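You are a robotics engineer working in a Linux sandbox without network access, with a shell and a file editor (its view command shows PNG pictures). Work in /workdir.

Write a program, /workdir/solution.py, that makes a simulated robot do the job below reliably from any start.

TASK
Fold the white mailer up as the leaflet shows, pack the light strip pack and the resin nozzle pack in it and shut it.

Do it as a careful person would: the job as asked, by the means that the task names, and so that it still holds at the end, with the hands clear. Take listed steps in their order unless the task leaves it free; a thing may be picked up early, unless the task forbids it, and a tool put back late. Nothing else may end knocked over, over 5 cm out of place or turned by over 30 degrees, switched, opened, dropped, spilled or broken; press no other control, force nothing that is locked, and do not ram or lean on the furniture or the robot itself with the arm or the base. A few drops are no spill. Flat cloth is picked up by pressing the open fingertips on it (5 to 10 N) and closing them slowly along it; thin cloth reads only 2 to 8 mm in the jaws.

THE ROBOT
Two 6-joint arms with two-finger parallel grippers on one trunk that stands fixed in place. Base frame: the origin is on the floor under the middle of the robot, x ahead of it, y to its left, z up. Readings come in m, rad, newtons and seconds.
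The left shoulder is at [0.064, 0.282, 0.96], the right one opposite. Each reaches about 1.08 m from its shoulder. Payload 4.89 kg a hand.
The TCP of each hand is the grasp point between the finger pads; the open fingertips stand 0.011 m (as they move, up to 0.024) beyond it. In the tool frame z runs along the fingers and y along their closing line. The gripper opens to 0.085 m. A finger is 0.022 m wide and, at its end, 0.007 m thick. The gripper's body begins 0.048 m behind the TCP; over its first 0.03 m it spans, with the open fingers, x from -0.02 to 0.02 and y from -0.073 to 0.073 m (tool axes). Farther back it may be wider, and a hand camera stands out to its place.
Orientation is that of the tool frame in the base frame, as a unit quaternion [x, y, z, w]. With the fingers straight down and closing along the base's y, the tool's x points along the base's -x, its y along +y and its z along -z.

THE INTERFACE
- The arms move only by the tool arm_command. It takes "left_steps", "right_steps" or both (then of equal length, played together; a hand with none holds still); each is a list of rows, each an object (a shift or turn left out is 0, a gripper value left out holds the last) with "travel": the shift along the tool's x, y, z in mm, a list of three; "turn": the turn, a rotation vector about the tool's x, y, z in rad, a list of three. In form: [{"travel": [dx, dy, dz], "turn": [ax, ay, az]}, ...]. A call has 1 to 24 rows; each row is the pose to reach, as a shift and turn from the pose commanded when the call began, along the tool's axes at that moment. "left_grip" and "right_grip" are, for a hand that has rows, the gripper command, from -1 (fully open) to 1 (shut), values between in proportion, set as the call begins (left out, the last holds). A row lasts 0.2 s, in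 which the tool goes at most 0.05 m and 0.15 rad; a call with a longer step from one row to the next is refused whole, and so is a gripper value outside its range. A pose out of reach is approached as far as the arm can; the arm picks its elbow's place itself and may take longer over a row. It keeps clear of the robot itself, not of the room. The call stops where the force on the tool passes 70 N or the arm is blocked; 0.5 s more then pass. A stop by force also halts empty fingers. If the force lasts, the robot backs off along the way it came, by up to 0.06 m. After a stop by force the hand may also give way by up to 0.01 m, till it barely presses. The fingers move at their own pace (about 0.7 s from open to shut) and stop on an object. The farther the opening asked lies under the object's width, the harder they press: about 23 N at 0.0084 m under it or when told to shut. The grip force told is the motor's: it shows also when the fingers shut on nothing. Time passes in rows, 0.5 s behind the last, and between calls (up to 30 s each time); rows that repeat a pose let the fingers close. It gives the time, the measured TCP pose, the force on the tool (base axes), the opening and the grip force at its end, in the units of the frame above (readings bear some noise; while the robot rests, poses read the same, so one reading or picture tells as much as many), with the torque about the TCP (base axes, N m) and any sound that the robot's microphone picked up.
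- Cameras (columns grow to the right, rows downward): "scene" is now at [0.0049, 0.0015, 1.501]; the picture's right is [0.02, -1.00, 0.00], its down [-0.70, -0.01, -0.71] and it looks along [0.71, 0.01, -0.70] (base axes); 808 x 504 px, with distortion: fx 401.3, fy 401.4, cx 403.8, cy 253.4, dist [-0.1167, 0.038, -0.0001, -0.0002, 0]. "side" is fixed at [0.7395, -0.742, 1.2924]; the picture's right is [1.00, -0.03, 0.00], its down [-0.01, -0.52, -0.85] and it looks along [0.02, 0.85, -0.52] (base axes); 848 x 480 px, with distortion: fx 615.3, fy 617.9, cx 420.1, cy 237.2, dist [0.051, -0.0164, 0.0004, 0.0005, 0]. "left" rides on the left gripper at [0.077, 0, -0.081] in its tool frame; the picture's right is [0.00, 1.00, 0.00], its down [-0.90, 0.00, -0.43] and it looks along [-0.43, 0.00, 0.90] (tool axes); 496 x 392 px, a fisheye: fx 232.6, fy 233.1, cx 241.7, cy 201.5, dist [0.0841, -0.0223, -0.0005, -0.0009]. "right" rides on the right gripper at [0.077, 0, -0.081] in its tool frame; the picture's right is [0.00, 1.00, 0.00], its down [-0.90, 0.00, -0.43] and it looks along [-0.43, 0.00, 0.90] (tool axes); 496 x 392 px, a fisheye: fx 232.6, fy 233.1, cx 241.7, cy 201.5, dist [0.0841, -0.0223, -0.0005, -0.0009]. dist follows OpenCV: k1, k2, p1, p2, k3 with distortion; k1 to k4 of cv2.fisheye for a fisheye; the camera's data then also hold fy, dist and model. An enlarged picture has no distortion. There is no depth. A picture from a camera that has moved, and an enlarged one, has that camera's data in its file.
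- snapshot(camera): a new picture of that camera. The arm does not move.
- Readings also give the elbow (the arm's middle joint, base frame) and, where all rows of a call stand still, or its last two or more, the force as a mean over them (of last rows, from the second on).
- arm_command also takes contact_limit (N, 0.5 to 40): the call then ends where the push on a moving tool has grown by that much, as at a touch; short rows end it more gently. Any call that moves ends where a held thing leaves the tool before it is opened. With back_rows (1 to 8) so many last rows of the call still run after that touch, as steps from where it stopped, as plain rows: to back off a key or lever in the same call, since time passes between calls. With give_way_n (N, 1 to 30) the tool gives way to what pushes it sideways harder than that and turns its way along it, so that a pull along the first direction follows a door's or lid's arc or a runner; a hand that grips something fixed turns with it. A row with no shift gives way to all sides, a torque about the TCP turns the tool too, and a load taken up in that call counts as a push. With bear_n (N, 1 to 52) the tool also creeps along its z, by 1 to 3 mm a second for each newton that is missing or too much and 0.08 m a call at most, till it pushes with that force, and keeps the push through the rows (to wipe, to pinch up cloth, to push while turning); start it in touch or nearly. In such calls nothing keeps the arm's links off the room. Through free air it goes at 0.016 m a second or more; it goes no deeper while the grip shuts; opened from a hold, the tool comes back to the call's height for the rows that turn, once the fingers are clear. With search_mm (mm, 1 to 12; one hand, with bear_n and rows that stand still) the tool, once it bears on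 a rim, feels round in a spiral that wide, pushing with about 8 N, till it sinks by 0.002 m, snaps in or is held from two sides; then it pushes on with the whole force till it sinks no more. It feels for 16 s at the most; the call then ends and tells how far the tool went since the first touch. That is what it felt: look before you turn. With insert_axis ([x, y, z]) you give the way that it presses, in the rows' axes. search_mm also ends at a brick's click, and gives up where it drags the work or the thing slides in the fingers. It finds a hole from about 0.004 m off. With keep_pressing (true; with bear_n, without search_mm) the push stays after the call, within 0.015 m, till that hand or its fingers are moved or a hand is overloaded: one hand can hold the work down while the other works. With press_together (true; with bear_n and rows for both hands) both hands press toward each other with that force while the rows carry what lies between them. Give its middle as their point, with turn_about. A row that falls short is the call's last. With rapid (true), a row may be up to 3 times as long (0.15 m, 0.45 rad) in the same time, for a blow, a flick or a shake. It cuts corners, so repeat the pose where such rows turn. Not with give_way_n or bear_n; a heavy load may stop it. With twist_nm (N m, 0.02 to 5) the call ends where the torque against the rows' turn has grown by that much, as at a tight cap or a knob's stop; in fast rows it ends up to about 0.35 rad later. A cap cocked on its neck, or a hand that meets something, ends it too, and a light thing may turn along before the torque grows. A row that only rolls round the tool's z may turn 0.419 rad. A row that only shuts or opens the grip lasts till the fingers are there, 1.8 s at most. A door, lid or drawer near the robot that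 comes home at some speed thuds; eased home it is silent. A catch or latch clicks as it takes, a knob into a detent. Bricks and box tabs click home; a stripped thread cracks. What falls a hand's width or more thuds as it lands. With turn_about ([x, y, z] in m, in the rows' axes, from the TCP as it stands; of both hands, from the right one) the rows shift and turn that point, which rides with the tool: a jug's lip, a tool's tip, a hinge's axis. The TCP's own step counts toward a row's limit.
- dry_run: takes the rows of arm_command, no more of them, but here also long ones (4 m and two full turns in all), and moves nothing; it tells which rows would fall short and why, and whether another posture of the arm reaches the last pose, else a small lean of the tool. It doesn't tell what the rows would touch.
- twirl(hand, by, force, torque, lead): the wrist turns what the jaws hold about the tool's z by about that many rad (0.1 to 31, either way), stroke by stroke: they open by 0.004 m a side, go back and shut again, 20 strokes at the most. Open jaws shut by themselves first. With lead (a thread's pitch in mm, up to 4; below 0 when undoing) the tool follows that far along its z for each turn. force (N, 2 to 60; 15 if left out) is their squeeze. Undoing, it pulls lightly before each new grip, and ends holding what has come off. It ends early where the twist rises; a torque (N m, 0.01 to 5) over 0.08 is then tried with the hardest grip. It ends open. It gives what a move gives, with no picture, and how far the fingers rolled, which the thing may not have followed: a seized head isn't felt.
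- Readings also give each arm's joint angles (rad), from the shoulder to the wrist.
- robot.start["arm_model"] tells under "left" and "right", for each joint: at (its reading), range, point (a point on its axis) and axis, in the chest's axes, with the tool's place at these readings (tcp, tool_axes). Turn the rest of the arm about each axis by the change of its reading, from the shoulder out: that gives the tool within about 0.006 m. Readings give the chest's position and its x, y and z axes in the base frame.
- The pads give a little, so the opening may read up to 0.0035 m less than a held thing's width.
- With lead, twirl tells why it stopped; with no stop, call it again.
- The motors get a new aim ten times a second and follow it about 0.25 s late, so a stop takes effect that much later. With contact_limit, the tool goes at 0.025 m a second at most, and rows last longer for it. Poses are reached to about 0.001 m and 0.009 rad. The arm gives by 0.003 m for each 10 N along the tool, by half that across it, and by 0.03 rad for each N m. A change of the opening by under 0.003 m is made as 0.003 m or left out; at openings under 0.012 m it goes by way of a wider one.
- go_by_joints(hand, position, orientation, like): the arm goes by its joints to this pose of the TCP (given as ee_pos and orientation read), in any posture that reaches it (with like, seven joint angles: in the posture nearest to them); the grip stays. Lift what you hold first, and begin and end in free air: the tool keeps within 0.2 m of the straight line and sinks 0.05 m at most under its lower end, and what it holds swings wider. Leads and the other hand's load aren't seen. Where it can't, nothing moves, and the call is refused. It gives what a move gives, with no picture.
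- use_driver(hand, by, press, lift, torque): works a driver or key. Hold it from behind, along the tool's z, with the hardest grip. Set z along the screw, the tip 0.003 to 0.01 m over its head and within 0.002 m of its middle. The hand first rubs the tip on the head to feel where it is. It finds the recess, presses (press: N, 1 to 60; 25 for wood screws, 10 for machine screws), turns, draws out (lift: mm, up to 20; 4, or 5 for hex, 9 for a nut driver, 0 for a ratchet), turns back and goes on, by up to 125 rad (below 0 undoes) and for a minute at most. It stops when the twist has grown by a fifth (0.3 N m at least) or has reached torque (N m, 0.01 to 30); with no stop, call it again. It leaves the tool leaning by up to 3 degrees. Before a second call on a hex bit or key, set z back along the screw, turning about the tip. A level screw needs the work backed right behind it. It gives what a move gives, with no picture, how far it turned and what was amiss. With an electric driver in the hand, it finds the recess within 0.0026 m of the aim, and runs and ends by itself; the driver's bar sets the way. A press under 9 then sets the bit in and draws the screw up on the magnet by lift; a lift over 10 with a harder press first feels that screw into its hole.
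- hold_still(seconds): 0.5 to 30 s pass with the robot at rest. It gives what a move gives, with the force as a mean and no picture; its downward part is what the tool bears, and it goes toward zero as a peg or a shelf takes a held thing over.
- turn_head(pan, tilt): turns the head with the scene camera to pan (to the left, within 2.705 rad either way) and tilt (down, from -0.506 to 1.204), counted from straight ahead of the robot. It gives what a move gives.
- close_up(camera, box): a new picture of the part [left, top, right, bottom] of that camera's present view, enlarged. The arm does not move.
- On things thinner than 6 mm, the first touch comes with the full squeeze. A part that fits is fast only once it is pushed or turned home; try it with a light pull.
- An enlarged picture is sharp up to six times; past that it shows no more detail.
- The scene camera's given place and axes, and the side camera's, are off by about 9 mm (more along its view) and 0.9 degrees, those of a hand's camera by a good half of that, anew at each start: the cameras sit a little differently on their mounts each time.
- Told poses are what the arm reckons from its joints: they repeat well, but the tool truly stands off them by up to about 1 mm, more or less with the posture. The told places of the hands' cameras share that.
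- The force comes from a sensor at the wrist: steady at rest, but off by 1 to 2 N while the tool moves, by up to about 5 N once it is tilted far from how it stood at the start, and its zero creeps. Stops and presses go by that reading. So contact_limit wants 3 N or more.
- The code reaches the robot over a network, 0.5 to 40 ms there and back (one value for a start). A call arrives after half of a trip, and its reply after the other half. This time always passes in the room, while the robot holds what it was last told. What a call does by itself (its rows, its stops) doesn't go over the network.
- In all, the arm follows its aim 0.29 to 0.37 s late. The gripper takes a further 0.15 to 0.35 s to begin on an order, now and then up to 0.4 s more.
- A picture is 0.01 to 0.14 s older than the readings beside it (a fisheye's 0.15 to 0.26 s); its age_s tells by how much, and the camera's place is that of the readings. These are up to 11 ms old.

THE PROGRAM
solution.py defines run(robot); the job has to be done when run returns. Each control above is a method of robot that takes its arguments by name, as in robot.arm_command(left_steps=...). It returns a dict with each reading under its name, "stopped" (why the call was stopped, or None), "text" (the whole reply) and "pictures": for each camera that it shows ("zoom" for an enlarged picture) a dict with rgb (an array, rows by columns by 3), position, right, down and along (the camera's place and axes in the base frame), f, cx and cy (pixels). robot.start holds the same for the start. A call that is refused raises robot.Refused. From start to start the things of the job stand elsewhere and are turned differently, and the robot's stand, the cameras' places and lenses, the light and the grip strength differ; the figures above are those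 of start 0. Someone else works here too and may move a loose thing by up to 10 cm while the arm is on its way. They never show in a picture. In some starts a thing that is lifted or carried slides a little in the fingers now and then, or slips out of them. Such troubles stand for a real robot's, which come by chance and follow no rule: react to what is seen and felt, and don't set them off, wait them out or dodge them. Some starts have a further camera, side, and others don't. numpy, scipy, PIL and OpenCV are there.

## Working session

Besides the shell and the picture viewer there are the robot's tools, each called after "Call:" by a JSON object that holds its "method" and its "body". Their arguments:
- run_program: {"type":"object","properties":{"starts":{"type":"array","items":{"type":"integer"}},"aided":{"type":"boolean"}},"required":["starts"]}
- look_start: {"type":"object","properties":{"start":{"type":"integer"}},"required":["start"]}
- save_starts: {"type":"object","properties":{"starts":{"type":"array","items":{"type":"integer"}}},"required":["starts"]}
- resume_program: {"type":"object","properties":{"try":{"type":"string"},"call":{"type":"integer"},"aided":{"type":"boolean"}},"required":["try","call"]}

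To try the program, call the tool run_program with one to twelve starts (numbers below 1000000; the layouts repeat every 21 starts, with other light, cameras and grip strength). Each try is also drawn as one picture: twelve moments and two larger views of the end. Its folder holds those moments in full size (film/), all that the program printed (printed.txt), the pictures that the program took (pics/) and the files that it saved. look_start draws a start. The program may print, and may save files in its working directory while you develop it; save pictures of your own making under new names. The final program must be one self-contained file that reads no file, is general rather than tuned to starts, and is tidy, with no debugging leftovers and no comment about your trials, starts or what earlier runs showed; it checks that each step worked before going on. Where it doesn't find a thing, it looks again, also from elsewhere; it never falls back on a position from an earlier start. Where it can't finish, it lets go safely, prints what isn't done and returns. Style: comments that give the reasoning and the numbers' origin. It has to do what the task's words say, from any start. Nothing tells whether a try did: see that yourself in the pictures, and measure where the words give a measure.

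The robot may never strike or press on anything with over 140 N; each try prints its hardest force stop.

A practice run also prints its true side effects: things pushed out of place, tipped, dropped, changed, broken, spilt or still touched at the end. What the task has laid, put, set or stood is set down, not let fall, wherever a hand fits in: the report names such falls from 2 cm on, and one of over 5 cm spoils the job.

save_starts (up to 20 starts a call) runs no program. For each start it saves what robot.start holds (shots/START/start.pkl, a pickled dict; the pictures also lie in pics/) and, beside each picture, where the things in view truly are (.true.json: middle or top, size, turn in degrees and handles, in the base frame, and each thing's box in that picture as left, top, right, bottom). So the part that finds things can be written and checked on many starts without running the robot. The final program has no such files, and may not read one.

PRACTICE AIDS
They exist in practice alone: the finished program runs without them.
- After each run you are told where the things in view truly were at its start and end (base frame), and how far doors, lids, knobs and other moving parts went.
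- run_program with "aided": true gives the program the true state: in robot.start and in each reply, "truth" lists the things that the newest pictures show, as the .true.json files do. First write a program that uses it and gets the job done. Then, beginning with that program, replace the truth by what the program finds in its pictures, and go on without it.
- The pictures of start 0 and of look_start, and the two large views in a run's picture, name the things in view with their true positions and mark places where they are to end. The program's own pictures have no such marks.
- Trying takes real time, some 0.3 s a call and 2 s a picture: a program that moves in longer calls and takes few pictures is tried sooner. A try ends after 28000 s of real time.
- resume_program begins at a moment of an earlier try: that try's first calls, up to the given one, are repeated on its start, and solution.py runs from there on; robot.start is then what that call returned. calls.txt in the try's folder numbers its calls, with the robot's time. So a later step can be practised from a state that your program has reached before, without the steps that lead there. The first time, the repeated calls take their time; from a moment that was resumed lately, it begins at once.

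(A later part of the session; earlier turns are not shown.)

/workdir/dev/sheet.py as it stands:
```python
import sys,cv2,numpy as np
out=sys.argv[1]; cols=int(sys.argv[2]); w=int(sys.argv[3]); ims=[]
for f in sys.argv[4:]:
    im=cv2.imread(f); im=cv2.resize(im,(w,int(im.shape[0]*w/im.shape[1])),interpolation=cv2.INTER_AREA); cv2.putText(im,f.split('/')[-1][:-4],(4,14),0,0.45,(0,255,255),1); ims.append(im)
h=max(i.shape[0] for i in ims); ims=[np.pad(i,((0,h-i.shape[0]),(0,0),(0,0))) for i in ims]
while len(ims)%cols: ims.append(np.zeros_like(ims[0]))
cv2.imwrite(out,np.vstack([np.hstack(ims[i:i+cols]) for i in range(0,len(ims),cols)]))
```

Call:
{"method": "run_program", "body": {"starts": [341,343,347,403,422,468,412,453]}}

```text
start 341: the program ran to its end; ended at 1078 s after 477 calls; force stops 0; side effects: none; picture: runs/113_start341/film.png
truly, at the start (base frame, m): white mailer middle [0.755, 0.022, 0.731], turned -101.0 degrees; light strip pack middle [0.656, -0.266, 0.738], turned 21.0 degrees; white mailer inside top [0.759, 0.021, 0.733], turned -101.0 degrees; resin nozzle pack middle [0.849, -0.306, 0.738], turned -70.0 degrees; white mailer left front ear middle [0.694, 0.143, 0.731], turned to -0.0 degrees (shut 90.0, open 0.0); white mailer front wall middle [0.673, 0.037, 0.731], turned to 0.0 degrees (shut 90.0, open 0.0); white mailer left outer wall middle [0.776, 0.138, 0.731], turned to -0.0 degrees (shut 90.0, open 0.0); white mailer left wall top middle [0.782, 0.17, 0.731], turned to 0.0 degrees (shut 90.0, open 0.0); white mailer left inner wall middle [0.788, 0.202, 0.731], turned to 0.0 degrees (shut 90.0, open 0.0); white mailer left back ear middle [0.856, 0.114, 0.731], turned to 0.0 degrees (shut 90.0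, open 0.0); white mailer right front ear middle [0.654, -0.07, 0.731], turned to -0.0 degrees (shut 90.0, open 0.0); white mailer back wall middle [0.837, 0.006, 0.731], turned to -0.0 degrees (shut 90.0, open 0.0); white mailer right outer wall middle [0.733, -0.094, 0.731], turned to -0.0 degrees (shut 90.0, open 0.0); white mailer right wall top middle [0.727, -0.127, 0.731], turned to 0.0 degrees (shut 90.0, open 0.0); white mailer left lid wing middle [0.936, 0.088, 0.731], turned to 0.0 degrees (shut 90.0, open 0.0); white mailer right back ear middle [0.816, -0.1, 0.731], turned to 0.0 degrees (shut 90.0, open 0.0)
truly, at the end (base frame, m): white mailer middle [0.663, 0.042, 0.731], turned -88.0 degrees; light strip pack middle [0.665, -0.004, 0.741], turned 2.0 degrees; white mailer inside top [0.667, 0.042, 0.733], turned -88.0 degrees; resin nozzle pack middle [0.662, 0.061, 0.741], turned 3.0 degrees; water bottle middle [0.36, -0.7, 0.976], turned 180.0 degrees; rinsing glass middle [0.36, -0.84, 0.938], turned 180.0 degrees; blue polish bottle middle [0.67, 0.725, 0.767], turned -90.0 degrees; white paint jar middle [0.48, -0.71, 0.69], turned -105.0 degrees; blue paint jar cap middle [0.38, -0.73, 0.707], turned -105.0 degrees; paint drawer middle [0.32, -0.757, 0.698], slid to 0.0 (shut 0.0, open 0.33); duster middle [0.836, 0.465, 0.746], its own corners [[0.791, 0.57, 0.733], [0.886, 0.509, 0.733], [0.779, 0.371, 0.733], [0.861, 0.462, 0.747]], 27% lying open
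truly, parts that move: white mailer left front ear turns from 90 (shut) to 0 (open) degrees: -0 at the start, -20.4 to 145.7 on the way, 89.5 at the end; white mailer front wall turns from 90 (shut) to 0 (open) degrees: 0 at the start, 0 to 143.7 on the way, 89.4 at the end; white mailer left outer wall turns from 90 (shut) to 0 (open) degrees: -0 at the start, -0 to 91.3 on the way, 89.5 at the end; white mailer left wall top turns from 90 (shut) to 0 (open) degrees: 0 at the start, -0.2 to 92.8 on the way, 91.4 at the end; white mailer left inner wall turns from 90 (shut) to 0 (open) degrees: 0 at the start, 0 to 119.7 on the way, 87.9 at the end; white mailer left back ear turns from 90 (shut) to 0 (open) degrees: 0 at the start, -13.6 to 146.6 on the way, 89.5 at the end; white mailer right front ear turns from 90 (shut) to 0 (open) degrees: -0 at the start, -20.4 to 144.4 on the way, 89.5 at the end; white mailer back wall turns from 90 (shut) to 0 (open) degrees: -0 at the start, -0 to 142.6 on the way, 91 at the end
The mailer is folded, packed and shut.

start 343: the program ran to its end; ended at 1485 s after 641 calls; force stops 0; side effects: none; picture: runs/113_start343/film.png
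truly, at the start (base frame, m): white mailer middle [0.8, -0.012, 0.731], turned 42.0 degrees; light strip pack middle [0.81, -0.276, 0.738], turned 71.0 degrees; white mailer inside top [0.798, -0.009, 0.733], turned 42.0 degrees; resin nozzle pack middle [0.986, -0.298, 0.738], turned 64.0 degrees; white mailer tuck flap middle [0.637, 0.168, 0.731], turned to -0.0 degrees (shut 90.0, open 0.0); white mailer left lid wing middle [0.616, 0.045, 0.731], turned to 0.0 degrees (shut 90.0, open 0.0); white mailer lid middle [0.689, 0.11, 0.731], turned to -0.0 degrees (shut 90.0, open 0.0); white mailer left back ear middle [0.665, -0.024, 0.731], turned to 0.0 degrees (shut 90.0, open 0.0); white mailer back wall middle [0.744, 0.05, 0.731], turned to -0.0 degrees (shut 90.0, open 0.0); white mailer right lid wing middle [0.762, 0.177, 0.731], turned to 0.0 degrees (shut 90.0, open 0.0); white mailer left inner wall middle [0.664, -0.135, 0.731], turned to 0.0 degrees (shut 90.0, open 0.0); white mailer left outer wall middle [0.713, -0.091, 0.731], turned to -0.0 degrees (shut 90.0, open 0.0); white mailer left wall top middle [0.688, -0.113, 0.731], turned to 0.0 degrees (shut 90.0, open 0.0); white mailer right back ear middle [0.826, 0.121, 0.731], turned to 0.0 degrees (shut 90.0, open 0.0); white mailer left front ear middle [0.775, -0.146, 0.731], turned to -0.0 degrees (shut 90.0, open 0.0); water bottle cap middle [0.36, -0.7, 1.051], turned 180.0 degrees
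truly, at the end (base frame, m): white mailer middle [0.727, 0.032, 0.731], turned -86.0 degrees; light strip pack middle [0.721, -0.017, 0.741], turned 4.0 degrees; white mailer inside top [0.731, 0.032, 0.733], turned -86.0 degrees; resin nozzle pack middle [0.715, 0.053, 0.741], turned 4.0 degrees; water bottle middle [0.36, -0.7, 0.976], turned 180.0 degrees; water bottle cap middle [0.36, -0.7, 1.051], turned 180.0 degrees; rinsing glass middle [0.36, -0.84, 0.938], turned 180.0 degrees; blue polish bottle middle [0.67, 0.725, 0.767], turned -90.0 degrees; white paint jar middle [0.48, -0.71, 0.69], turned -105.0 degrees; paint drawer middle [0.32, -0.757, 0.698], slid to 0.0 (shut 0.0, open 0.33); duster middle [0.836, 0.465, 0.746], its own corners [[0.791, 0.57, 0.733], [0.886, 0.509, 0.733], [0.779, 0.371, 0.733], [0.861, 0.462, 0.747]], 27% lying open
truly, parts that move: white mailer tuck flap turns from 90 (shut) to 0 (open) degrees: -0 at the start, -0 to 110.6 on the way, 95.9 at the end; white mailer left lid wing turns from 90 (shut) to 0 (open) degrees: 0 at the start, 0 to 150.3 on the way, 89 at the end; white mailer lid turns from 90 (shut) to 0 (open) degrees: -0 at the start, -30.3 to 83.1 on the way, 82.7 at the end; white mailer left back ear turns from 90 (shut) to 0 (open) degrees: 0 at the start, -16 to 147.6 on the way, 89.5 at the end; white mailer back wall turns from 90 (shut) to 0 (open) degrees: -0 at the start, -0 to 143.4 on the way, 90.5 at the end; white mailer right lid wing turns from 90 (shut) to 0 (open) degrees: 0 at the start, 0 to 157 on the way, 93.2 at the end; white mailer left inner wall turns from 90 (shut) to 0 (open) degrees: 0 at the start, 0 to 111.1 on the way, 91.4 at the end; white mailer left outer wall turns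 from 90 (shut) to 0 (open) degrees: -0 at the start, -0 to 91.3 on the way, 89.5 at the end
While trying to pack the resin nozzle pack: a hand was stopped (stopped in row 24 (right hand): the held thing left the tool; the commanded pose is now the measured one).
While trying to shut the lid: the tuck flap is outside the front wall, and the lid has sprung half open.
While trying to shut the lid: the lid does not stay up.
While trying to shut the lid: the lid is not quite down.
While trying to shut the lid: the lid is not quite down.
Not done: shut the lid

start 347: the program ran to its end; ended at 1195 s after 539 calls; force stops 0; side effects: none; picture: runs/113_start347/film.png
truly, at the start (base frame, m): white mailer middle [0.86, 0.031, 0.731], turned 114.0 degrees; light strip pack middle [0.78, -0.272, 0.738], turned 107.0 degrees; white mailer inside top [0.856, 0.03, 0.733], turned 114.0 degrees; resin nozzle pack middle [0.993, -0.312, 0.738], turned 27.0 degrees; white mailer right lid wing middle [0.668, 0.052, 0.731], turned to 0.0 degrees (shut 90.0, open 0.0); white mailer right back ear middle [0.74, 0.096, 0.731], turned to 0.0 degrees (shut 90.0, open 0.0); white mailer tuck flap middle [0.638, -0.07, 0.731], turned to -0.0 degrees (shut 90.0, open 0.0); white mailer right inner wall middle [0.784, 0.198, 0.731], turned to 0.0 degrees (shut 90.0, open 0.0); white mailer right wall top middle [0.797, 0.169, 0.731], turned to 0.0 degrees (shut 90.0, open 0.0); white mailer left lid wing middle [0.749, -0.127, 0.731], turned to 0.0 degrees (shut 90.0, open 0.0); white mailer right outer wall middle [0.811, 0.139, 0.731], turned to -0.0 degrees (shut 90.0, open 0.0); white mailer lid middle [0.709, -0.037, 0.731], turned to -0.0 degrees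 (shut 90.0, open 0.0); white mailer back wall middle [0.784, -0.003, 0.731], turned to -0.0 degrees (shut 90.0, open 0.0); white mailer right front ear middle [0.89, 0.164, 0.731], turned to -0.0 degrees (shut 90.0, open 0.0); white mailer left back ear middle [0.83, -0.102, 0.731], turned to 0.0 degrees (shut 90.0, open 0.0); water bottle middle [0.46, -0.7, 0.976], turned 180.0 degrees
truly, at the end (base frame, m): white mailer middle [0.769, 0.047, 0.731], turned -89.0 degrees; light strip pack middle [0.77, 0.002, 0.741], turned 180.0 degrees; white mailer inside top [0.773, 0.047, 0.733], turned -89.0 degrees; resin nozzle pack middle [0.771, 0.068, 0.741], turned 0.0 degrees; water bottle middle [0.46, -0.7, 0.976], turned 180.0 degrees; water bottle cap middle [0.46, -0.7, 1.051], turned 180.0 degrees; rinsing glass middle [0.46, -0.84, 0.938], turned 180.0 degrees; white paint jar middle [0.58, -0.71, 0.69], turned -105.0 degrees; paint drawer middle [0.42, -0.757, 0.698], slid to 0.0 (shut 0.0, open 0.33); blue polish bottle middle [0.77, 0.725, 0.767], turned -90.0 degrees
truly, parts that move: white mailer right lid wing turns from 90 (shut) to 0 (open) degrees: 0 at the start, 0 to 156.4 on the way, 93.3 at the end; white mailer right back ear turns from 90 (shut) to 0 (open) degrees: 0 at the start, -15.9 to 147.5 on the way, 89.5 at the end; white mailer tuck flap turns from 90 (shut) to 0 (open) degrees: -0 at the start, -0 to 113.6 on the way, 88 at the end; white mailer right inner wall turns from 90 (shut) to 0 (open) degrees: 0 at the start, 0 to 109.1 on the way, 88.4 at the end; white mailer right wall top turns from 90 (shut) to 0 (open) degrees: 0 at the start, -0.2 to 99.4 on the way, 90.9 at the end; white mailer left lid wing turns from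 90 (shut) to 0 (open) degrees: 0 at the start, 0 to 153.9 on the way, 91.8 at the end; white mailer right outer wall turns from 90 (shut) to 0 (open) degrees: -0 at the start, -0 to 90.4 on the way, 89.5 at the end; white mailer lid turns from 90 (shut) to 0 (open) degrees: -0 at the start, -25.8 to 91.5 on the way, 91.5 at the end
The mailer is folded, packed and shut.

start 403: the program ran to its end; ended at 1171 s after 513 calls; force stops 0; side effects: none; picture: runs/113_start403/film.png
truly, at the start (base frame, m): white mailer middle [0.755, -0.037, 0.731], turned -114.0 degrees; light strip pack middle [0.83, -0.289, 0.738], turned -50.0 degrees; white mailer inside top [0.759, -0.039, 0.733], turned -114.0 degrees; resin nozzle pack middle [0.96, -0.273, 0.738], turned 54.0 degrees; white mailer right inner wall middle [0.679, -0.204, 0.731], turned to 0.0 degrees (shut 90.0, open 0.0); white mailer right wall top middle [0.693, -0.175, 0.731], turned to 0.0 degrees (shut 90.0, open 0.0); white mailer right front ear middle [0.635, -0.102, 0.731], turned to -0.0 degrees (shut 90.0, open 0.0); white mailer right outer wall middle [0.706, -0.145, 0.731], turned to -0.0 degrees (shut 90.0, open 0.0); white mailer front wall middle [0.68, -0.003, 0.731], turned to 0.0 degrees (shut 90.0, open 0.0); white mailer right back ear middle [0.785, -0.17, 0.731], turned to 0.0 degrees (shut 90.0, open 0.0); white mailer left front ear middle [0.725, 0.095, 0.731], turned to -0.0 degrees (shut 90.0, open 0.0); water bottle middle [0.36, -0.7, 0.976], turned -180.0 degrees; water bottle cap middle [0.36, -0.7, 1.051], turned 180.0 degrees; white mailer left outer wall middle [0.804, 0.07, 0.731], turned to -0.0 degrees (shut 90.0, open 0.0); white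 mailer right lid wing middle [0.865, -0.196, 0.731], turned to 0.0 degrees (shut 90.0, open 0.0); white mailer left wall top middle [0.818, 0.1, 0.731], turned to 0.0 degrees (shut 90.0, open 0.0)
truly, at the end (base frame, m): white mailer middle [0.666, 0.043, 0.731], turned -88.0 degrees; light strip pack middle [0.67, -0.003, 0.741], turned 2.0 degrees; white mailer inside top [0.67, 0.044, 0.733], turned -88.0 degrees; resin nozzle pack middle [0.664, 0.064, 0.741], turned 3.0 degrees; water bottle middle [0.36, -0.7, 0.976], turned -180.0 degrees; water bottle cap middle [0.36, -0.7, 1.051], turned 180.0 degrees; rinsing glass middle [0.36, -0.84, 0.938], turned -180.0 degrees; white paint jar middle [0.48, -0.71, 0.69], turned -105.0 degrees; blue polish bottle middle [0.67, 0.725, 0.767], turned -90.0 degrees; paint drawer middle [0.32, -0.757, 0.698], slid to 0.0 (shut 0.0, open 0.33); duster middle [0.836, 0.466, 0.746], its own corners [[0.791, 0.57, 0.733], [0.886, 0.51, 0.733], [0.779, 0.372, 0.733], [0.861, 0.462, 0.747]], 27% lying open
truly, parts that move: white mailer right inner wall turns from 90 (shut) to 0 (open) degrees: 0 at the start, 0 to 98.3 on the way, 88.4 at the end; white mailer right wall top turns from 90 (shut) to 0 (open) degrees: 0 at the start, -0.1 to 99.5 on the way, 90.9 at the end; white mailer right front ear turns from 90 (shut) to 0 (open) degrees: -0 at the start, -19.5 to 144.4 on the way, 89.5 at the end; white mailer right outer wall turns from 90 (shut) to 0 (open) degrees: -0 at the start, -0 to 90.4 on the way, 89.5 at the end; white mailer front wall turns from 90 (shut) to 0 (open) degrees: 0 at the start, 0 to 143.3 on the way, 89.4 at the end; white mailer right back ear turns from 90 (shut) to 0 (open) degrees: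 0 at the start, -14.7 to 148.1 on the way, 89.5 at the end; white mailer left front ear turns from 90 (shut) to 0 (open) degrees: -0 at the start, -19.5 to 147.2 on the way, 89.5 at the end; white mailer left outer wall turns from 90 (shut) to 0 (open) degrees: -0 at the start, -0 to 91.7 on the way, 89.5 at the end
While trying to pack the resin nozzle pack: the resin nozzle pack is not where it was.
The mailer is folded, packed and shut.

start 422: the program ran to its end; ended at 1079 s after 488 calls; force stops 0; side effects: none; picture: runs/113_start422/film.png
truly, at the start (base frame, m): white mailer middle [0.776, -0.029, 0.731], turned -122.0 degrees; light strip pack middle [0.639, -0.374, 0.738], turned -86.0 degrees; white mailer inside top [0.779, -0.031, 0.733], turned -122.0 degrees; resin nozzle pack middle [0.87, -0.323, 0.738], turned 178.0 degrees; white mailer left front ear middle [0.764, 0.107, 0.731], turned to -0.0 degrees (shut 90.0, open 0.0); white mailer front wall middle [0.705, 0.015, 0.731], turned to 0.0 degrees (shut 90.0, open 0.0); white mailer right inner wall middle [0.679, -0.184, 0.731], turned to 0.0 degrees (shut 90.0, open 0.0); white mailer right front ear middle [0.649, -0.077, 0.731], turned to -0.0 degrees (shut 90.0, open 0.0); white mailer left outer wall middle [0.839, 0.071, 0.731], turned to -0.0 degrees (shut 90.0, open 0.0); white mailer left wall top middle [0.856, 0.099, 0.731], turned to 0.0 degrees (shut 90.0, open 0.0); white mailer right wall top middle [0.696, -0.157, 0.731], turned to 0.0 degrees (shut 90.0, open 0.0); white mailer left inner wall middle [0.873, 0.127, 0.731], turned to 0.0 degrees (shut 90.0, open 0.0); white mailer right outer wall middle [0.714, -0.129, 0.731], turned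 to -0.0 degrees (shut 90.0, open 0.0); white mailer left back ear middle [0.903, 0.02, 0.731], turned to 0.0 degrees (shut 90.0, open 0.0); white mailer right back ear middle [0.788, -0.164, 0.731], turned to 0.0 degrees (shut 90.0, open 0.0); white mailer back wall middle [0.847, -0.073, 0.731], turned to -0.0 degrees (shut 90.0, open 0.0)
truly, at the end (base frame, m): white mailer middle [0.666, -0.006, 0.731], turned -86.0 degrees; light strip pack middle [0.671, -0.052, 0.741], turned 4.0 degrees; white mailer inside top [0.67, -0.006, 0.733], turned -86.0 degrees; resin nozzle pack middle [0.665, 0.014, 0.741], turned -175.0 degrees; water bottle middle [0.36, -0.75, 0.976], turned -180.0 degrees; blue polish bottle middle [0.67, 0.675, 0.767], turned -90.0 degrees; rinsing glass middle [0.36, -0.89, 0.938], turned -180.0 degrees; paint drawer middle [0.32, -0.807, 0.698], slid to 0.0 (shut 0.0, open 0.33); duster middle [0.836, 0.416, 0.746], its own corners [[0.791, 0.52, 0.733], [0.886, 0.46, 0.733], [0.779, 0.322, 0.733], [0.861, 0.412, 0.747]], 27% lying open
truly, parts that move: white mailer left front ear turns from 90 (shut) to 0 (open) degrees: -0 at the start, -14 to 150.8 on the way, 89.5 at the end; white mailer front wall turns from 90 (shut) to 0 (open) degrees: 0 at the start, 0 to 141.6 on the way, 89.4 at the end; white mailer right inner wall turns from 90 (shut) to 0 (open) degrees: 0 at the start, 0 to 108.6 on the way, 88.7 at the end; white mailer right front ear turns from 90 (shut) to 0 (open) degrees: -0 at the start, -14 to 144 on the way, 89.5 at the end; white mailer left outer wall turns from 90 (shut) to 0 (open) degrees: -0 at the start, -0 to 92.2 on the way, 89.5 at the end; white mailer left wall top turns from 90 (shut) to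 0 (open) degrees: 0 at the start, -0.2 to 86.7 on the way, 85.4 at the end; white mailer right wall top turns from 90 (shut) to 0 (open) degrees: 0 at the start, -0.1 to 99.5 on the way, 90.6 at the end; white mailer left inner wall turns from 90 (shut) to 0 (open) degrees: 0 at the start, 0 to 120.1 on the way, 93.9 at the end
The mailer is folded, packed and shut.

start 468: the program ran to its end; ended at 1097 s after 477 calls; force stops 0; side effects: none; picture: runs/113_start468/film.png
truly, at the start (base frame, m): white mailer middle [0.749, -0.057, 0.731], turned -85.0 degrees; light strip pack middle [0.735, -0.317, 0.738], turned -42.0 degrees; white mailer inside top [0.753, -0.057, 0.733], turned -85.0 degrees; resin nozzle pack middle [0.893, -0.248, 0.738], turned -79.0 degrees; white mailer left front ear middle [0.657, 0.044, 0.731], turned to -0.0 degrees (shut 90.0, open 0.0); white mailer left inner wall middle [0.732, 0.125, 0.731], turned to 0.0 degrees (shut 90.0, open 0.0); white mailer left wall top middle [0.735, 0.093, 0.731], turned to 0.0 degrees (shut 90.0, open 0.0); white mailer left outer wall middle [0.738, 0.061, 0.731], turned to -0.0 degrees (shut 90.0, open 0.0); white mailer front wall middle [0.666, -0.065, 0.731], turned to 0.0 degrees (shut 90.0, open 0.0); white mailer left back ear middle [0.82, 0.059, 0.731], turned to 0.0 degrees (shut 90.0, open 0.0); white mailer right inner wall middle [0.766, -0.239, 0.731], turned to 0.0 degrees (shut 90.0, open 0.0); white mailer right wall top middle [0.763, -0.207, 0.731], turned to 0.0 degrees (shut 90.0, open 0.0); white mailer right front ear middle [0.677, -0.173, 0.731], turned to -0.0 degrees (shut 90.0, open 0.0); white mailer back wall middle [0.832, -0.049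, 0.731], turned to -0.0 degrees (shut 90.0, open 0.0); white mailer right outer wall middle [0.76, -0.174, 0.731], turned to -0.0 degrees (shut 90.0, open 0.0); white mailer left lid wing middle [0.905, 0.057, 0.731], turned to 0.0 degrees (shut 90.0, open 0.0)
truly, at the end (base frame, m): white mailer middle [0.665, 0.048, 0.731], turned -89.0 degrees; light strip pack middle [0.668, 0.002, 0.741], turned 1.0 degrees; white mailer inside top [0.669, 0.048, 0.733], turned -89.0 degrees; resin nozzle pack middle [0.666, 0.068, 0.741], turned -178.0 degrees; water bottle middle [0.36, -0.7, 0.976], turned 180.0 degrees; rinsing glass middle [0.36, -0.84, 0.938], turned 180.0 degrees; blue polish bottle middle [0.67, 0.725, 0.767], turned -90.0 degrees; white paint jar middle [0.48, -0.71, 0.69], turned -105.0 degrees; paint drawer middle [0.32, -0.757, 0.698], slid to 0.0 (shut 0.0, open 0.33); duster middle [0.836, 0.465, 0.746], its own corners [[0.791, 0.57, 0.733], [0.886, 0.509, 0.733], [0.779, 0.371, 0.733], [0.861, 0.462, 0.747]], 27% lying open
truly, parts that move: white mailer left front ear turns from 90 (shut) to 0 (open) degrees: -0 at the start, -18.1 to 146.4 on the way, 89.5 at the end; white mailer left inner wall turns from 90 (shut) to 0 (open) degrees: 0 at the start, 0 to 119.1 on the way, 88.6 at the end; white mailer left wall top turns from 90 (shut) to 0 (open) degrees: 0 at the start, -0.2 to 92.1 on the way, 90.7 at the end; white mailer left outer wall turns from 90 (shut) to 0 (open) degrees: -0 at the start, -0 to 91.8 on the way, 89.5 at the end; white mailer front wall turns from 90 (shut) to 0 (open) degrees: 0 at the start, 0 to 142.8 on the way, 89.4 at the end; white mailer left back ear turns from 90 (shut) to 0 (open) degrees: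 0 at the start, -15 to 146.3 on the way, 89.5 at the end; white mailer right inner wall turns from 90 (shut) to 0 (open) degrees: 0 at the start, 0 to 103.2 on the way, 88.8 at the end; white mailer right wall top turns from 90 (shut) to 0 (open) degrees: 0 at the start, -0.1 to 99.5 on the way, 90.5 at the end
The mailer is folded, packed and shut.

start 412: the program ran to its end; ended at 1186 s after 534 calls; force stops 0; side effects: none; picture: runs/113_start412/film.png
truly, at the start (base frame, m): white mailer middle [0.785, -0.01, 0.731], turned 9.0 degrees; light strip pack middle [0.705, -0.225, 0.738], turned 163.0 degrees; white mailer inside top [0.785, -0.006, 0.733], turned 9.0 degrees; resin nozzle pack middle [0.882, -0.208, 0.738], turned -29.0 degrees; white mailer left lid wing middle [0.663, 0.139, 0.731], turned to 0.0 degrees (shut 90.0, open 0.0); white mailer left back ear middle [0.665, 0.055, 0.731], turned to 0.0 degrees (shut 90.0, open 0.0); white mailer tuck flap middle [0.748, 0.231, 0.731], turned to -0.0 degrees (shut 90.0, open 0.0); white mailer lid middle [0.76, 0.154, 0.731], turned to -0.0 degrees (shut 90.0, open 0.0); white mailer back wall middle [0.773, 0.073, 0.731], turned to -0.0 degrees (shut 90.0, open 0.0); white mailer left wall top middle [0.636, -0.033, 0.731], turned to -0.0 degrees (shut 90.0, open 0.0); white mailer left inner wall middle [0.604, -0.038, 0.731], turned to -0.0 degrees (shut 90.0, open 0.0); white mailer left outer wall middle [0.669, -0.028, 0.731], turned to -0.0 degrees (shut 90.0, open 0.0); white mailer right lid wing middle [0.857, 0.169, 0.731], turned to 0.0 degrees (shut 90.0, open 0.0); white mailer right back ear middle [0.88, 0.088, 0.731], turned to 0.0 degrees (shut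 90.0, open 0.0); water bottle middle [0.36, -0.7, 0.976], turned -180.0 degrees; white mailer left front ear middle [0.69, -0.107, 0.731], turned to -0.0 degrees (shut 90.0, open 0.0)
truly, at the end (base frame, m): white mailer middle [0.663, 0.048, 0.731], turned -90.0 degrees; light strip pack middle [0.668, 0.002, 0.741], turned 179.0 degrees; white mailer inside top [0.667, 0.048, 0.733], turned -90.0 degrees; resin nozzle pack middle [0.667, 0.07, 0.741], turned 0.0 degrees; water bottle middle [0.36, -0.7, 0.976], turned -180.0 degrees; white paint jar cap middle [0.48, -0.71, 0.707], turned -105.0 degrees; rinsing glass middle [0.36, -0.84, 0.938], turned -180.0 degrees; blue polish bottle middle [0.67, 0.725, 0.767], turned -90.0 degrees; white paint jar middle [0.48, -0.71, 0.69], turned -105.0 degrees; blue paint jar cap middle [0.38, -0.73, 0.707], turned -105.0 degrees; yellow paint jar cap middle [0.28, -0.71, 0.707], turned -105.0 degrees; paint drawer middle [0.32, -0.757, 0.698], slid to 0.0 (shut 0.0, open 0.33); duster middle [0.836, 0.466, 0.746], its own corners [[0.791, 0.57, 0.733], [0.886, 0.51, 0.733], [0.779, 0.372, 0.733], [0.861, 0.462, 0.747]], 27% lying open
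truly, parts that move: white mailer left lid wing turns from 90 (shut) to 0 (open) degrees: 0 at the start, 0 to 152.9 on the way, 91.2 at the end; white mailer left back ear turns from 90 (shut) to 0 (open) degrees: 0 at the start, -16.9 to 147 on the way, 89.5 at the end; white mailer tuck flap turns from 90 (shut) to 0 (open) degrees: -0 at the start, -0 to 110.8 on the way, 88 at the end; white mailer lid turns from 90 (shut) to 0 (open) degrees: -0 at the start, -25.7 to 91.5 on the way, 91.5 at the end; white mailer back wall turns from 90 (shut) to 0 (open) degrees: -0 at the start, -0 to 143.7 on the way, 91 at the end; white mailer left wall top turns from 90 (shut) to 0 (open) degrees: -0 at the start, -0.2 to 88.6 on the way, 87.2 at the end; white mailer left inner wall turns from 90 (shut) to 0 (open) degrees: -0 at the start, -0 to 113.2 on the way, 92.1 at the end; white mailer left outer wall turns from 90 (shut) to 0 (open) degrees: -0 at the start, -0 to 91.5 on the way, 89.5 at the end
The mailer is folded, packed and shut.

start 453: the program ran to its end; ended at 1106 s after 494 calls; force stops 0; side effects: none; picture: runs/113_start453/film.png
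truly, at the start (base frame, m): white mailer middle [0.75, 0.025, 0.731], turned -122.0 degrees; light strip pack middle [0.703, -0.235, 0.738], turned -23.0 degrees; white mailer inside top [0.753, 0.023, 0.733], turned -122.0 degrees; resin nozzle pack middle [0.916, -0.33, 0.738], turned 77.0 degrees; water bottle middle [0.36, -0.7, 0.976], turned 180.0 degrees; rinsing glass middle [0.36, -0.84, 0.938], turned 180.0 degrees; water bottle cap middle [0.36, -0.7, 1.051], turned 180.0 degrees; white paint jar cap middle [0.48, -0.71, 0.707], turned -105.0 degrees; white paint jar middle [0.48, -0.71, 0.69], turned -105.0 degrees; blue paint jar middle [0.38, -0.73, 0.69], turned -105.0 degrees; paint drawer middle [0.32, -0.757, 0.698], slid to 0.0 (shut 0.0, open 0.33); yellow paint jar cap middle [0.28, -0.71, 0.707], turned -105.0 degrees; white mailer front wall middle [0.68, 0.07, 0.731], turned to 0.0 degrees (shut 90.0, open 0.0); hull grey paint jar middle [0.18, -0.73, 0.69], turned -105.0 degrees; white mailer right front ear middle [0.623, -0.023, 0.731], turned to -0.0 degrees (shut 90.0, open 0.0); white mailer left front ear middle [0.738, 0.161, 0.731], turned to -0.0 degrees (shut 90.0, open 0.0)
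truly, at the end (base frame, m): white mailer middle [0.662, 0.045, 0.731], turned -88.0 degrees; light strip pack middle [0.664, 0.001, 0.741], turned 1.0 degrees; white mailer inside top [0.666, 0.046, 0.733], turned -88.0 degrees; resin nozzle pack middle [0.66, 0.066, 0.741], turned 2.0 degrees; water bottle middle [0.36, -0.7, 0.976], turned 180.0 degrees; water bottle cap middle [0.36, -0.7, 1.051], turned 180.0 degrees; rinsing glass middle [0.36, -0.84, 0.938], turned 180.0 degrees; white paint jar cap middle [0.48, -0.71, 0.707], turned -105.0 degrees; white paint jar middle [0.48, -0.71, 0.69], turned -105.0 degrees; blue polish bottle middle [0.67, 0.725, 0.767], turned -90.0 degrees; blue paint jar middle [0.38, -0.73, 0.69], turned -105.0 degrees; yellow paint jar cap middle [0.28, -0.71, 0.707], turned -105.0 degrees; paint drawer middle [0.32, -0.757, 0.698], slid to 0.0 (shut 0.0, open 0.33); duster middle [0.836, 0.465, 0.746], its own corners [[0.791, 0.57, 0.733], [0.886, 0.509, 0.733], [0.779, 0.371, 0.733], [0.861, 0.462, 0.747]], 27% lying open
truly, parts that move: paint drawer slides from 0 (shut) to 330 (open) mm: 0 at the start, 0 to 0 on the way, 0 at the end; white mailer front wall turns from 90 (shut) to 0 (open) degrees: 0 at the start, 0 to 143 on the way, 89.4 at the end; white mailer right front ear turns from 90 (shut) to 0 (open) degrees: -0 at the start, -18.6 to 147.6 on the way, 89.5 at the end; white mailer left front ear turns from 90 (shut) to 0 (open) degrees: -0 at the start, -18.6 to 148.5 on the way, 89.5 at the end; white mailer right back ear turns from 90 (shut) to 0 (open) degrees: 0 at the start, -17.1 to 146.3 on the way, 89.5 at the end; white mailer right lid wing turns from 90 (shut) to 0 (open) degrees: 0 at the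 start, 0 to 151.5 on the way, 90.4 at the end; white mailer back wall turns from 90 (shut) to 0 (open) degrees: -0 at the start, -0 to 143.8 on the way, 91 at the end; white mailer right outer wall turns from 90 (shut) to 0 (open) degrees: -0 at the start, -0 to 90.4 on the way, 89.5 at the end
The mailer is folded, packed and shut.
```

View /workdir/runs/113_start343/film.png

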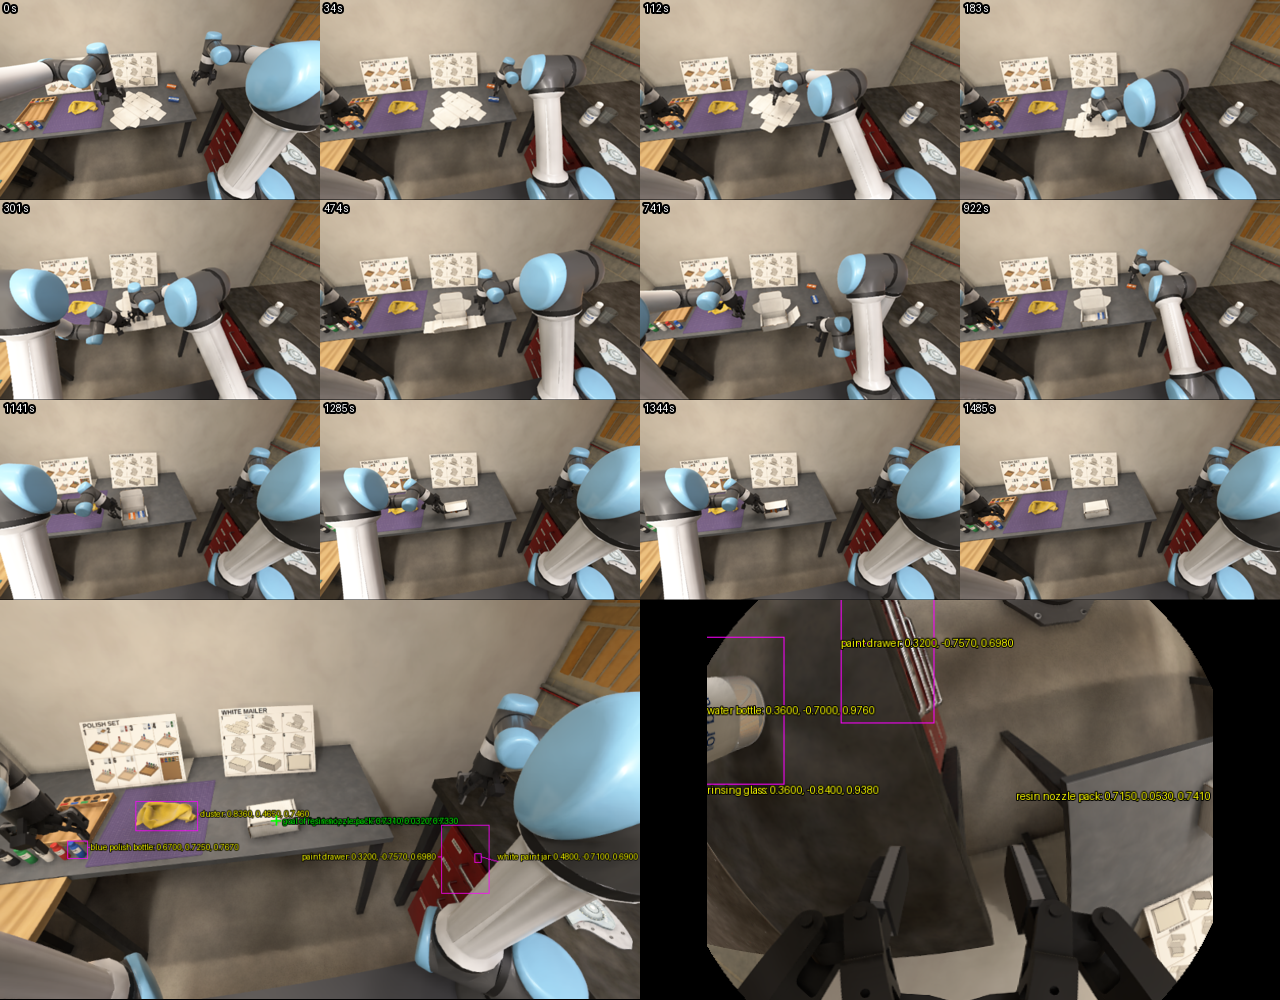

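```bash
cd /workdir; ls runs/113_start343/pics | grep png | tr '\n' ' '; echo; sed -n 440,641p runs/113_start343/calls.txt | awk '{printf "%s:%s:%s ", $1,$2,substr($4,1,4)}'
```

```text
000_left.png 000_right.png 000_scene.png 000_side.png 001_scene.png 003_scene.png 004_zoom.png 005_zoom.png 009_right.png 014_right.png 018_right.png 021_zoom.png 022_scene.png 023_zoom.png 024_zoom.png 025_zoom.png 026_zoom.png 030_right.png 033_right.png 049_zoom.png 050_zoom.png 051_zoom.png 054_zoom.png 059_zoom.png 073_zoom.png 074_zoom.png 075_zoom.png 077_zoom.png 083_zoom.png 094_zoom.png 095_zoom.png 096_zoom.png 098_zoom.png 103_zoom.png 111_zoom.png 112_zoom.png 113_zoom.png 115_zoom.png 120_zoom.png 126_zoom.png 127_zoom.png 131_right.png 135_right.png 139_right.png 141_zoom.png 142_zoom.png 144_zoom.png 149_zoom.png 167_zoom.png 178_zoom.png 180_zoom.png 185_zoom.png 190_zoom.png 202_zoom.png 207_zoom.png 210_zoom.png 214_zoom.png 224_zoom.png 230_zoom.png 232_zoom.png 236_zoom.png 245_zoom.png 250_zoom.png 253_zoom.png 257_zoom.png 267_zoom.png 272_zoom.png 274_zoom.png 278_zoom.png 287_zoom.png 293_zoom.png 295_zoom.png 299_zoom.png 308_zoom.png 313_zoom.png 315_zoom.png 319_zoom.png 345_zoom.png 347_zoom.png 355_zoom.png 357_zoom.png 361_zoom.png 369_zoom.png 375_zoom.png 377_zoom.png 384_zoom.png 386_zoom.png 390_zoom.png 411_zoom.png 413_zoom.png 420_zoom.png 421_zoom.png 422_zoom.png 423_zoom.png 426_right.png 429_right.png 440_zoom.png 448_zoom.png 449_zoom.png 450_zoom.png 451_zoom.png 453_zoom.png 459_zoom.png 463_right.png 466_right.png 470_right.png 473_right.png 487_zoom.png 488_zoom.png 489_zoom.png 491_zoom.png 498_zoom.png 501_right.png 504_right.png 510_zoom.png 518_zoom.png 519_zoom.png 522_zoom.png 527_zoom.png 535_zoom.png 540_zoom.png 543_zoom.png 548_zoom.png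 556_zoom.png 561_zoom.png 563_zoom.png 568_zoom.png 570_zoom.png 579_zoom.png 589_zoom.png 590_scene.png 591_zoom.png 607_zoom.png 608_zoom.png 614_zoom.png 616_zoom.png 620_zoom.png 621_scene.png 622_zoom.png 623_scene.png 624_zoom.png 632_zoom.png 639_zoom.png 640_scene.png 641_zoom.png 642_scene.png 643_zoom.png 645_zoom.png 646_scene.png 647_zoom.png 648_scene.png 649_zoom.png 653_zoom.png 654_scene.png 655_zoom.png 656_scene.png 657_zoom.png 665_zoom.png 682_zoom.png 683_zoom.png 688_zoom.png 697_zoom.png 698_zoom.png 
440:976.3:arm_ 441:978.4:arm_ 442:980.4:arm_ 443:983.5:arm_ 444:983.5:clos 445:988.3:arm_ 446:989.4:arm_ 447:989.5:snap 448:991.5:arm_ 449:992.6:arm_ 450:992.6:snap 451:993.6:arm_ 452:995.3:arm_ 453:997.9:arm_ 454:999.4:arm_ 455:1001.7:arm_ 456:1001.8:clos 457:1005.5:arm_ 458:1008.0:arm_ 459:1010.7:arm_ 460:1012.9:arm_ 461:1015.0:arm_ 462:1017.1:arm_ 463:1020.3:arm_ 464:1020.3:clos 465:1020.5:clos 466:1024.9:arm_ 467:1024.9:clos 468:1027.6:arm_ 469:1030.5:arm_ 470:1032.7:arm_ 471:1034.8:arm_ 472:1034.8:clos 473:1040.3:arm_ 474:1041.8:arm_ 475:1046.4:arm_ 476:1050.5:arm_ 477:1061.0:hold 478:1064.8:arm_ 479:1065.9:arm_ 480:1066.0:clos 481:1069.0:arm_ 482:1070.8:arm_ 483:1072.8:arm_ 484:1076.8:arm_ 485:1076.8:clos 486:1082.8:arm_ 487:1082.9:clos 488:1085.6:arm_ 489:1088.5:arm_ 490:1090.0:arm_ 491:1092.2:arm_ 492:1092.2:clos 493:1097.3:arm_ 494:1098.8:arm_ 495:1103.4:arm_ 496:1107.5:arm_ 497:1118.1:hold 498:1121.8:arm_ 499:1122.9:arm_ 500:1123.0:clos 501:1126.2:arm_ 502:1127.9:arm_ 503:1129.8:arm_ 504:1133.8:arm_ 505:1133.8:clos 506:1139.4:arm_ 507:1139.4:clos 508:1141.2:arm_ 509:1143.3:arm_ 510:1145.8:arm_ 511:1145.8:clos 512:1151.5:arm_ 513:1151.5:clos 514:1154.3:arm_ 515:1157.6:arm_ 516:1159.8:arm_ 517:1163.3:arm_ 518:1167.0:arm_ 519:1168.7:arm_ 520:1172.7:arm_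 521:1174.8:arm_ 522:1174.8:clos 523:1179.4:arm_ 524:1181.7:arm_ 525:1186.5:arm_ 526:1197.0:hold 527:1200.7:arm_ 528:1202.8:arm_ 529:1204.3:arm_ 530:1205.9:arm_ 531:1205.9:clos 532:1207.3:snap 533:1207.5:clos 534:1212.7:arm_ 535:1218.0:arm_ 536:1223.5:arm_ 537:1224.8:arm_ 538:1227.8:arm_ 539:1229.7:arm_ 540:1231.5:arm_ 541:1232.8:arm_ 542:1234.0:arm_ 543:1235.5:arm_ 544:1246.0:hold 545:1248.9:arm_ 546:1250.3:arm_ 547:1254.6:arm_ 548:1265.2:hold 549:1265.2:clos 550:1265.4:clos 551:1267.6:arm_ 552:1269.7:arm_ 553:1271.3:arm_ 554:1272.3:hold 555:1272.3:clos 556:1278.2:arm_ 557:1278.3:clos 558:1280.0:arm_ 559:1281.9:arm_ 560:1284.5:arm_ 561:1284.5:clos 562:1284.8:snap 563:1284.9:clos 564:1285.2:snap 565:1285.7:clos 566:1291.0:arm_ 567:1293.5:arm_ 568:1300.0:arm_ 569:1301.3:arm_ 570:1311.9:hold 571:1315.6:arm_ 572:1317.5:arm_ 573:1317.6:clos 574:1321.0:arm_ 575:1323.1:arm_ 576:1324.2:arm_ 577:1326.2:arm_ 578:1330.3:arm_ 579:1331.3:hold 580:1331.3:clos 581:1331.5:snap 582:1331.7:clos 583:1331.9:snap 584:1332.3:clos 585:1336.8:arm_ 586:1336.9:clos 587:1337.1:snap 588:1337.2:clos 589:1337.4:snap 590:1337.9:clos 591:1339.6:arm_ 592:1341.5:arm_ 593:1344.1:arm_ 594:1344.1:clos 595:1344.3:snap 596:1344.4:clos 597:1344.6:snap 598:1345.0:clos 599:1350.3:arm_ 600:1352.7:arm_ 601:1358.2:arm_ 602:1361.0:arm_ 603:1371.5:hold 604:1375.2:arm_ 605:1377.2:arm_ 606:1377.2:clos 607:1383.1:arm_ 608:1387.7:arm_ 609:1393.2:arm_ 610:1394.6:arm_ 611:1397.5:arm_ 612:1399.4:arm_ 613:1401.3:arm_ 614:1402.4:arm_ 615:1403.5:arm_ 616:1405.0:arm_ 617:1415.6:hold 618:1418.5:arm_ 619:1419.8:arm_ 620:1424.3:arm_ 621:1434.8:hold 622:1434.8:clos 623:1435.1:clos 624:1437.2:arm_ 625:1439.4:arm_ 626:1440.9:arm_ 627:1441.9:hold 628:1442.0:clos 629:1447.1:arm_ 630:1449.8:arm_ 631:1451.2:arm_ 632:1461.7:hold 633:1463.7:arm_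 634:1465.0:arm_ 635:1469.4:arm_ 636:1479.9:hold 637:1479.9:clos 638:1480.2:clos 639:1481.9:arm_ 640:1484.3:arm_ 641:1485.3:hold 
```

```bash
cd /workdir/runs/113_start343/pics && python3 /workdir/dev/sheet.py /tmp/s.png 5 400 {453_zoom,459_zoom,473_right,487_zoom,488_zoom,504_right,510_zoom,518_zoom,519_zoom,527_zoom,540_zoom,561_zoom,568_zoom,570_zoom,579_zoom,589_zoom,591_zoom,607_zoom,608_zoom,616_zoom,624_zoom,632_zoom,643_zoom,665_zoom,698_zoom}.png
```

```text
(no output)
```

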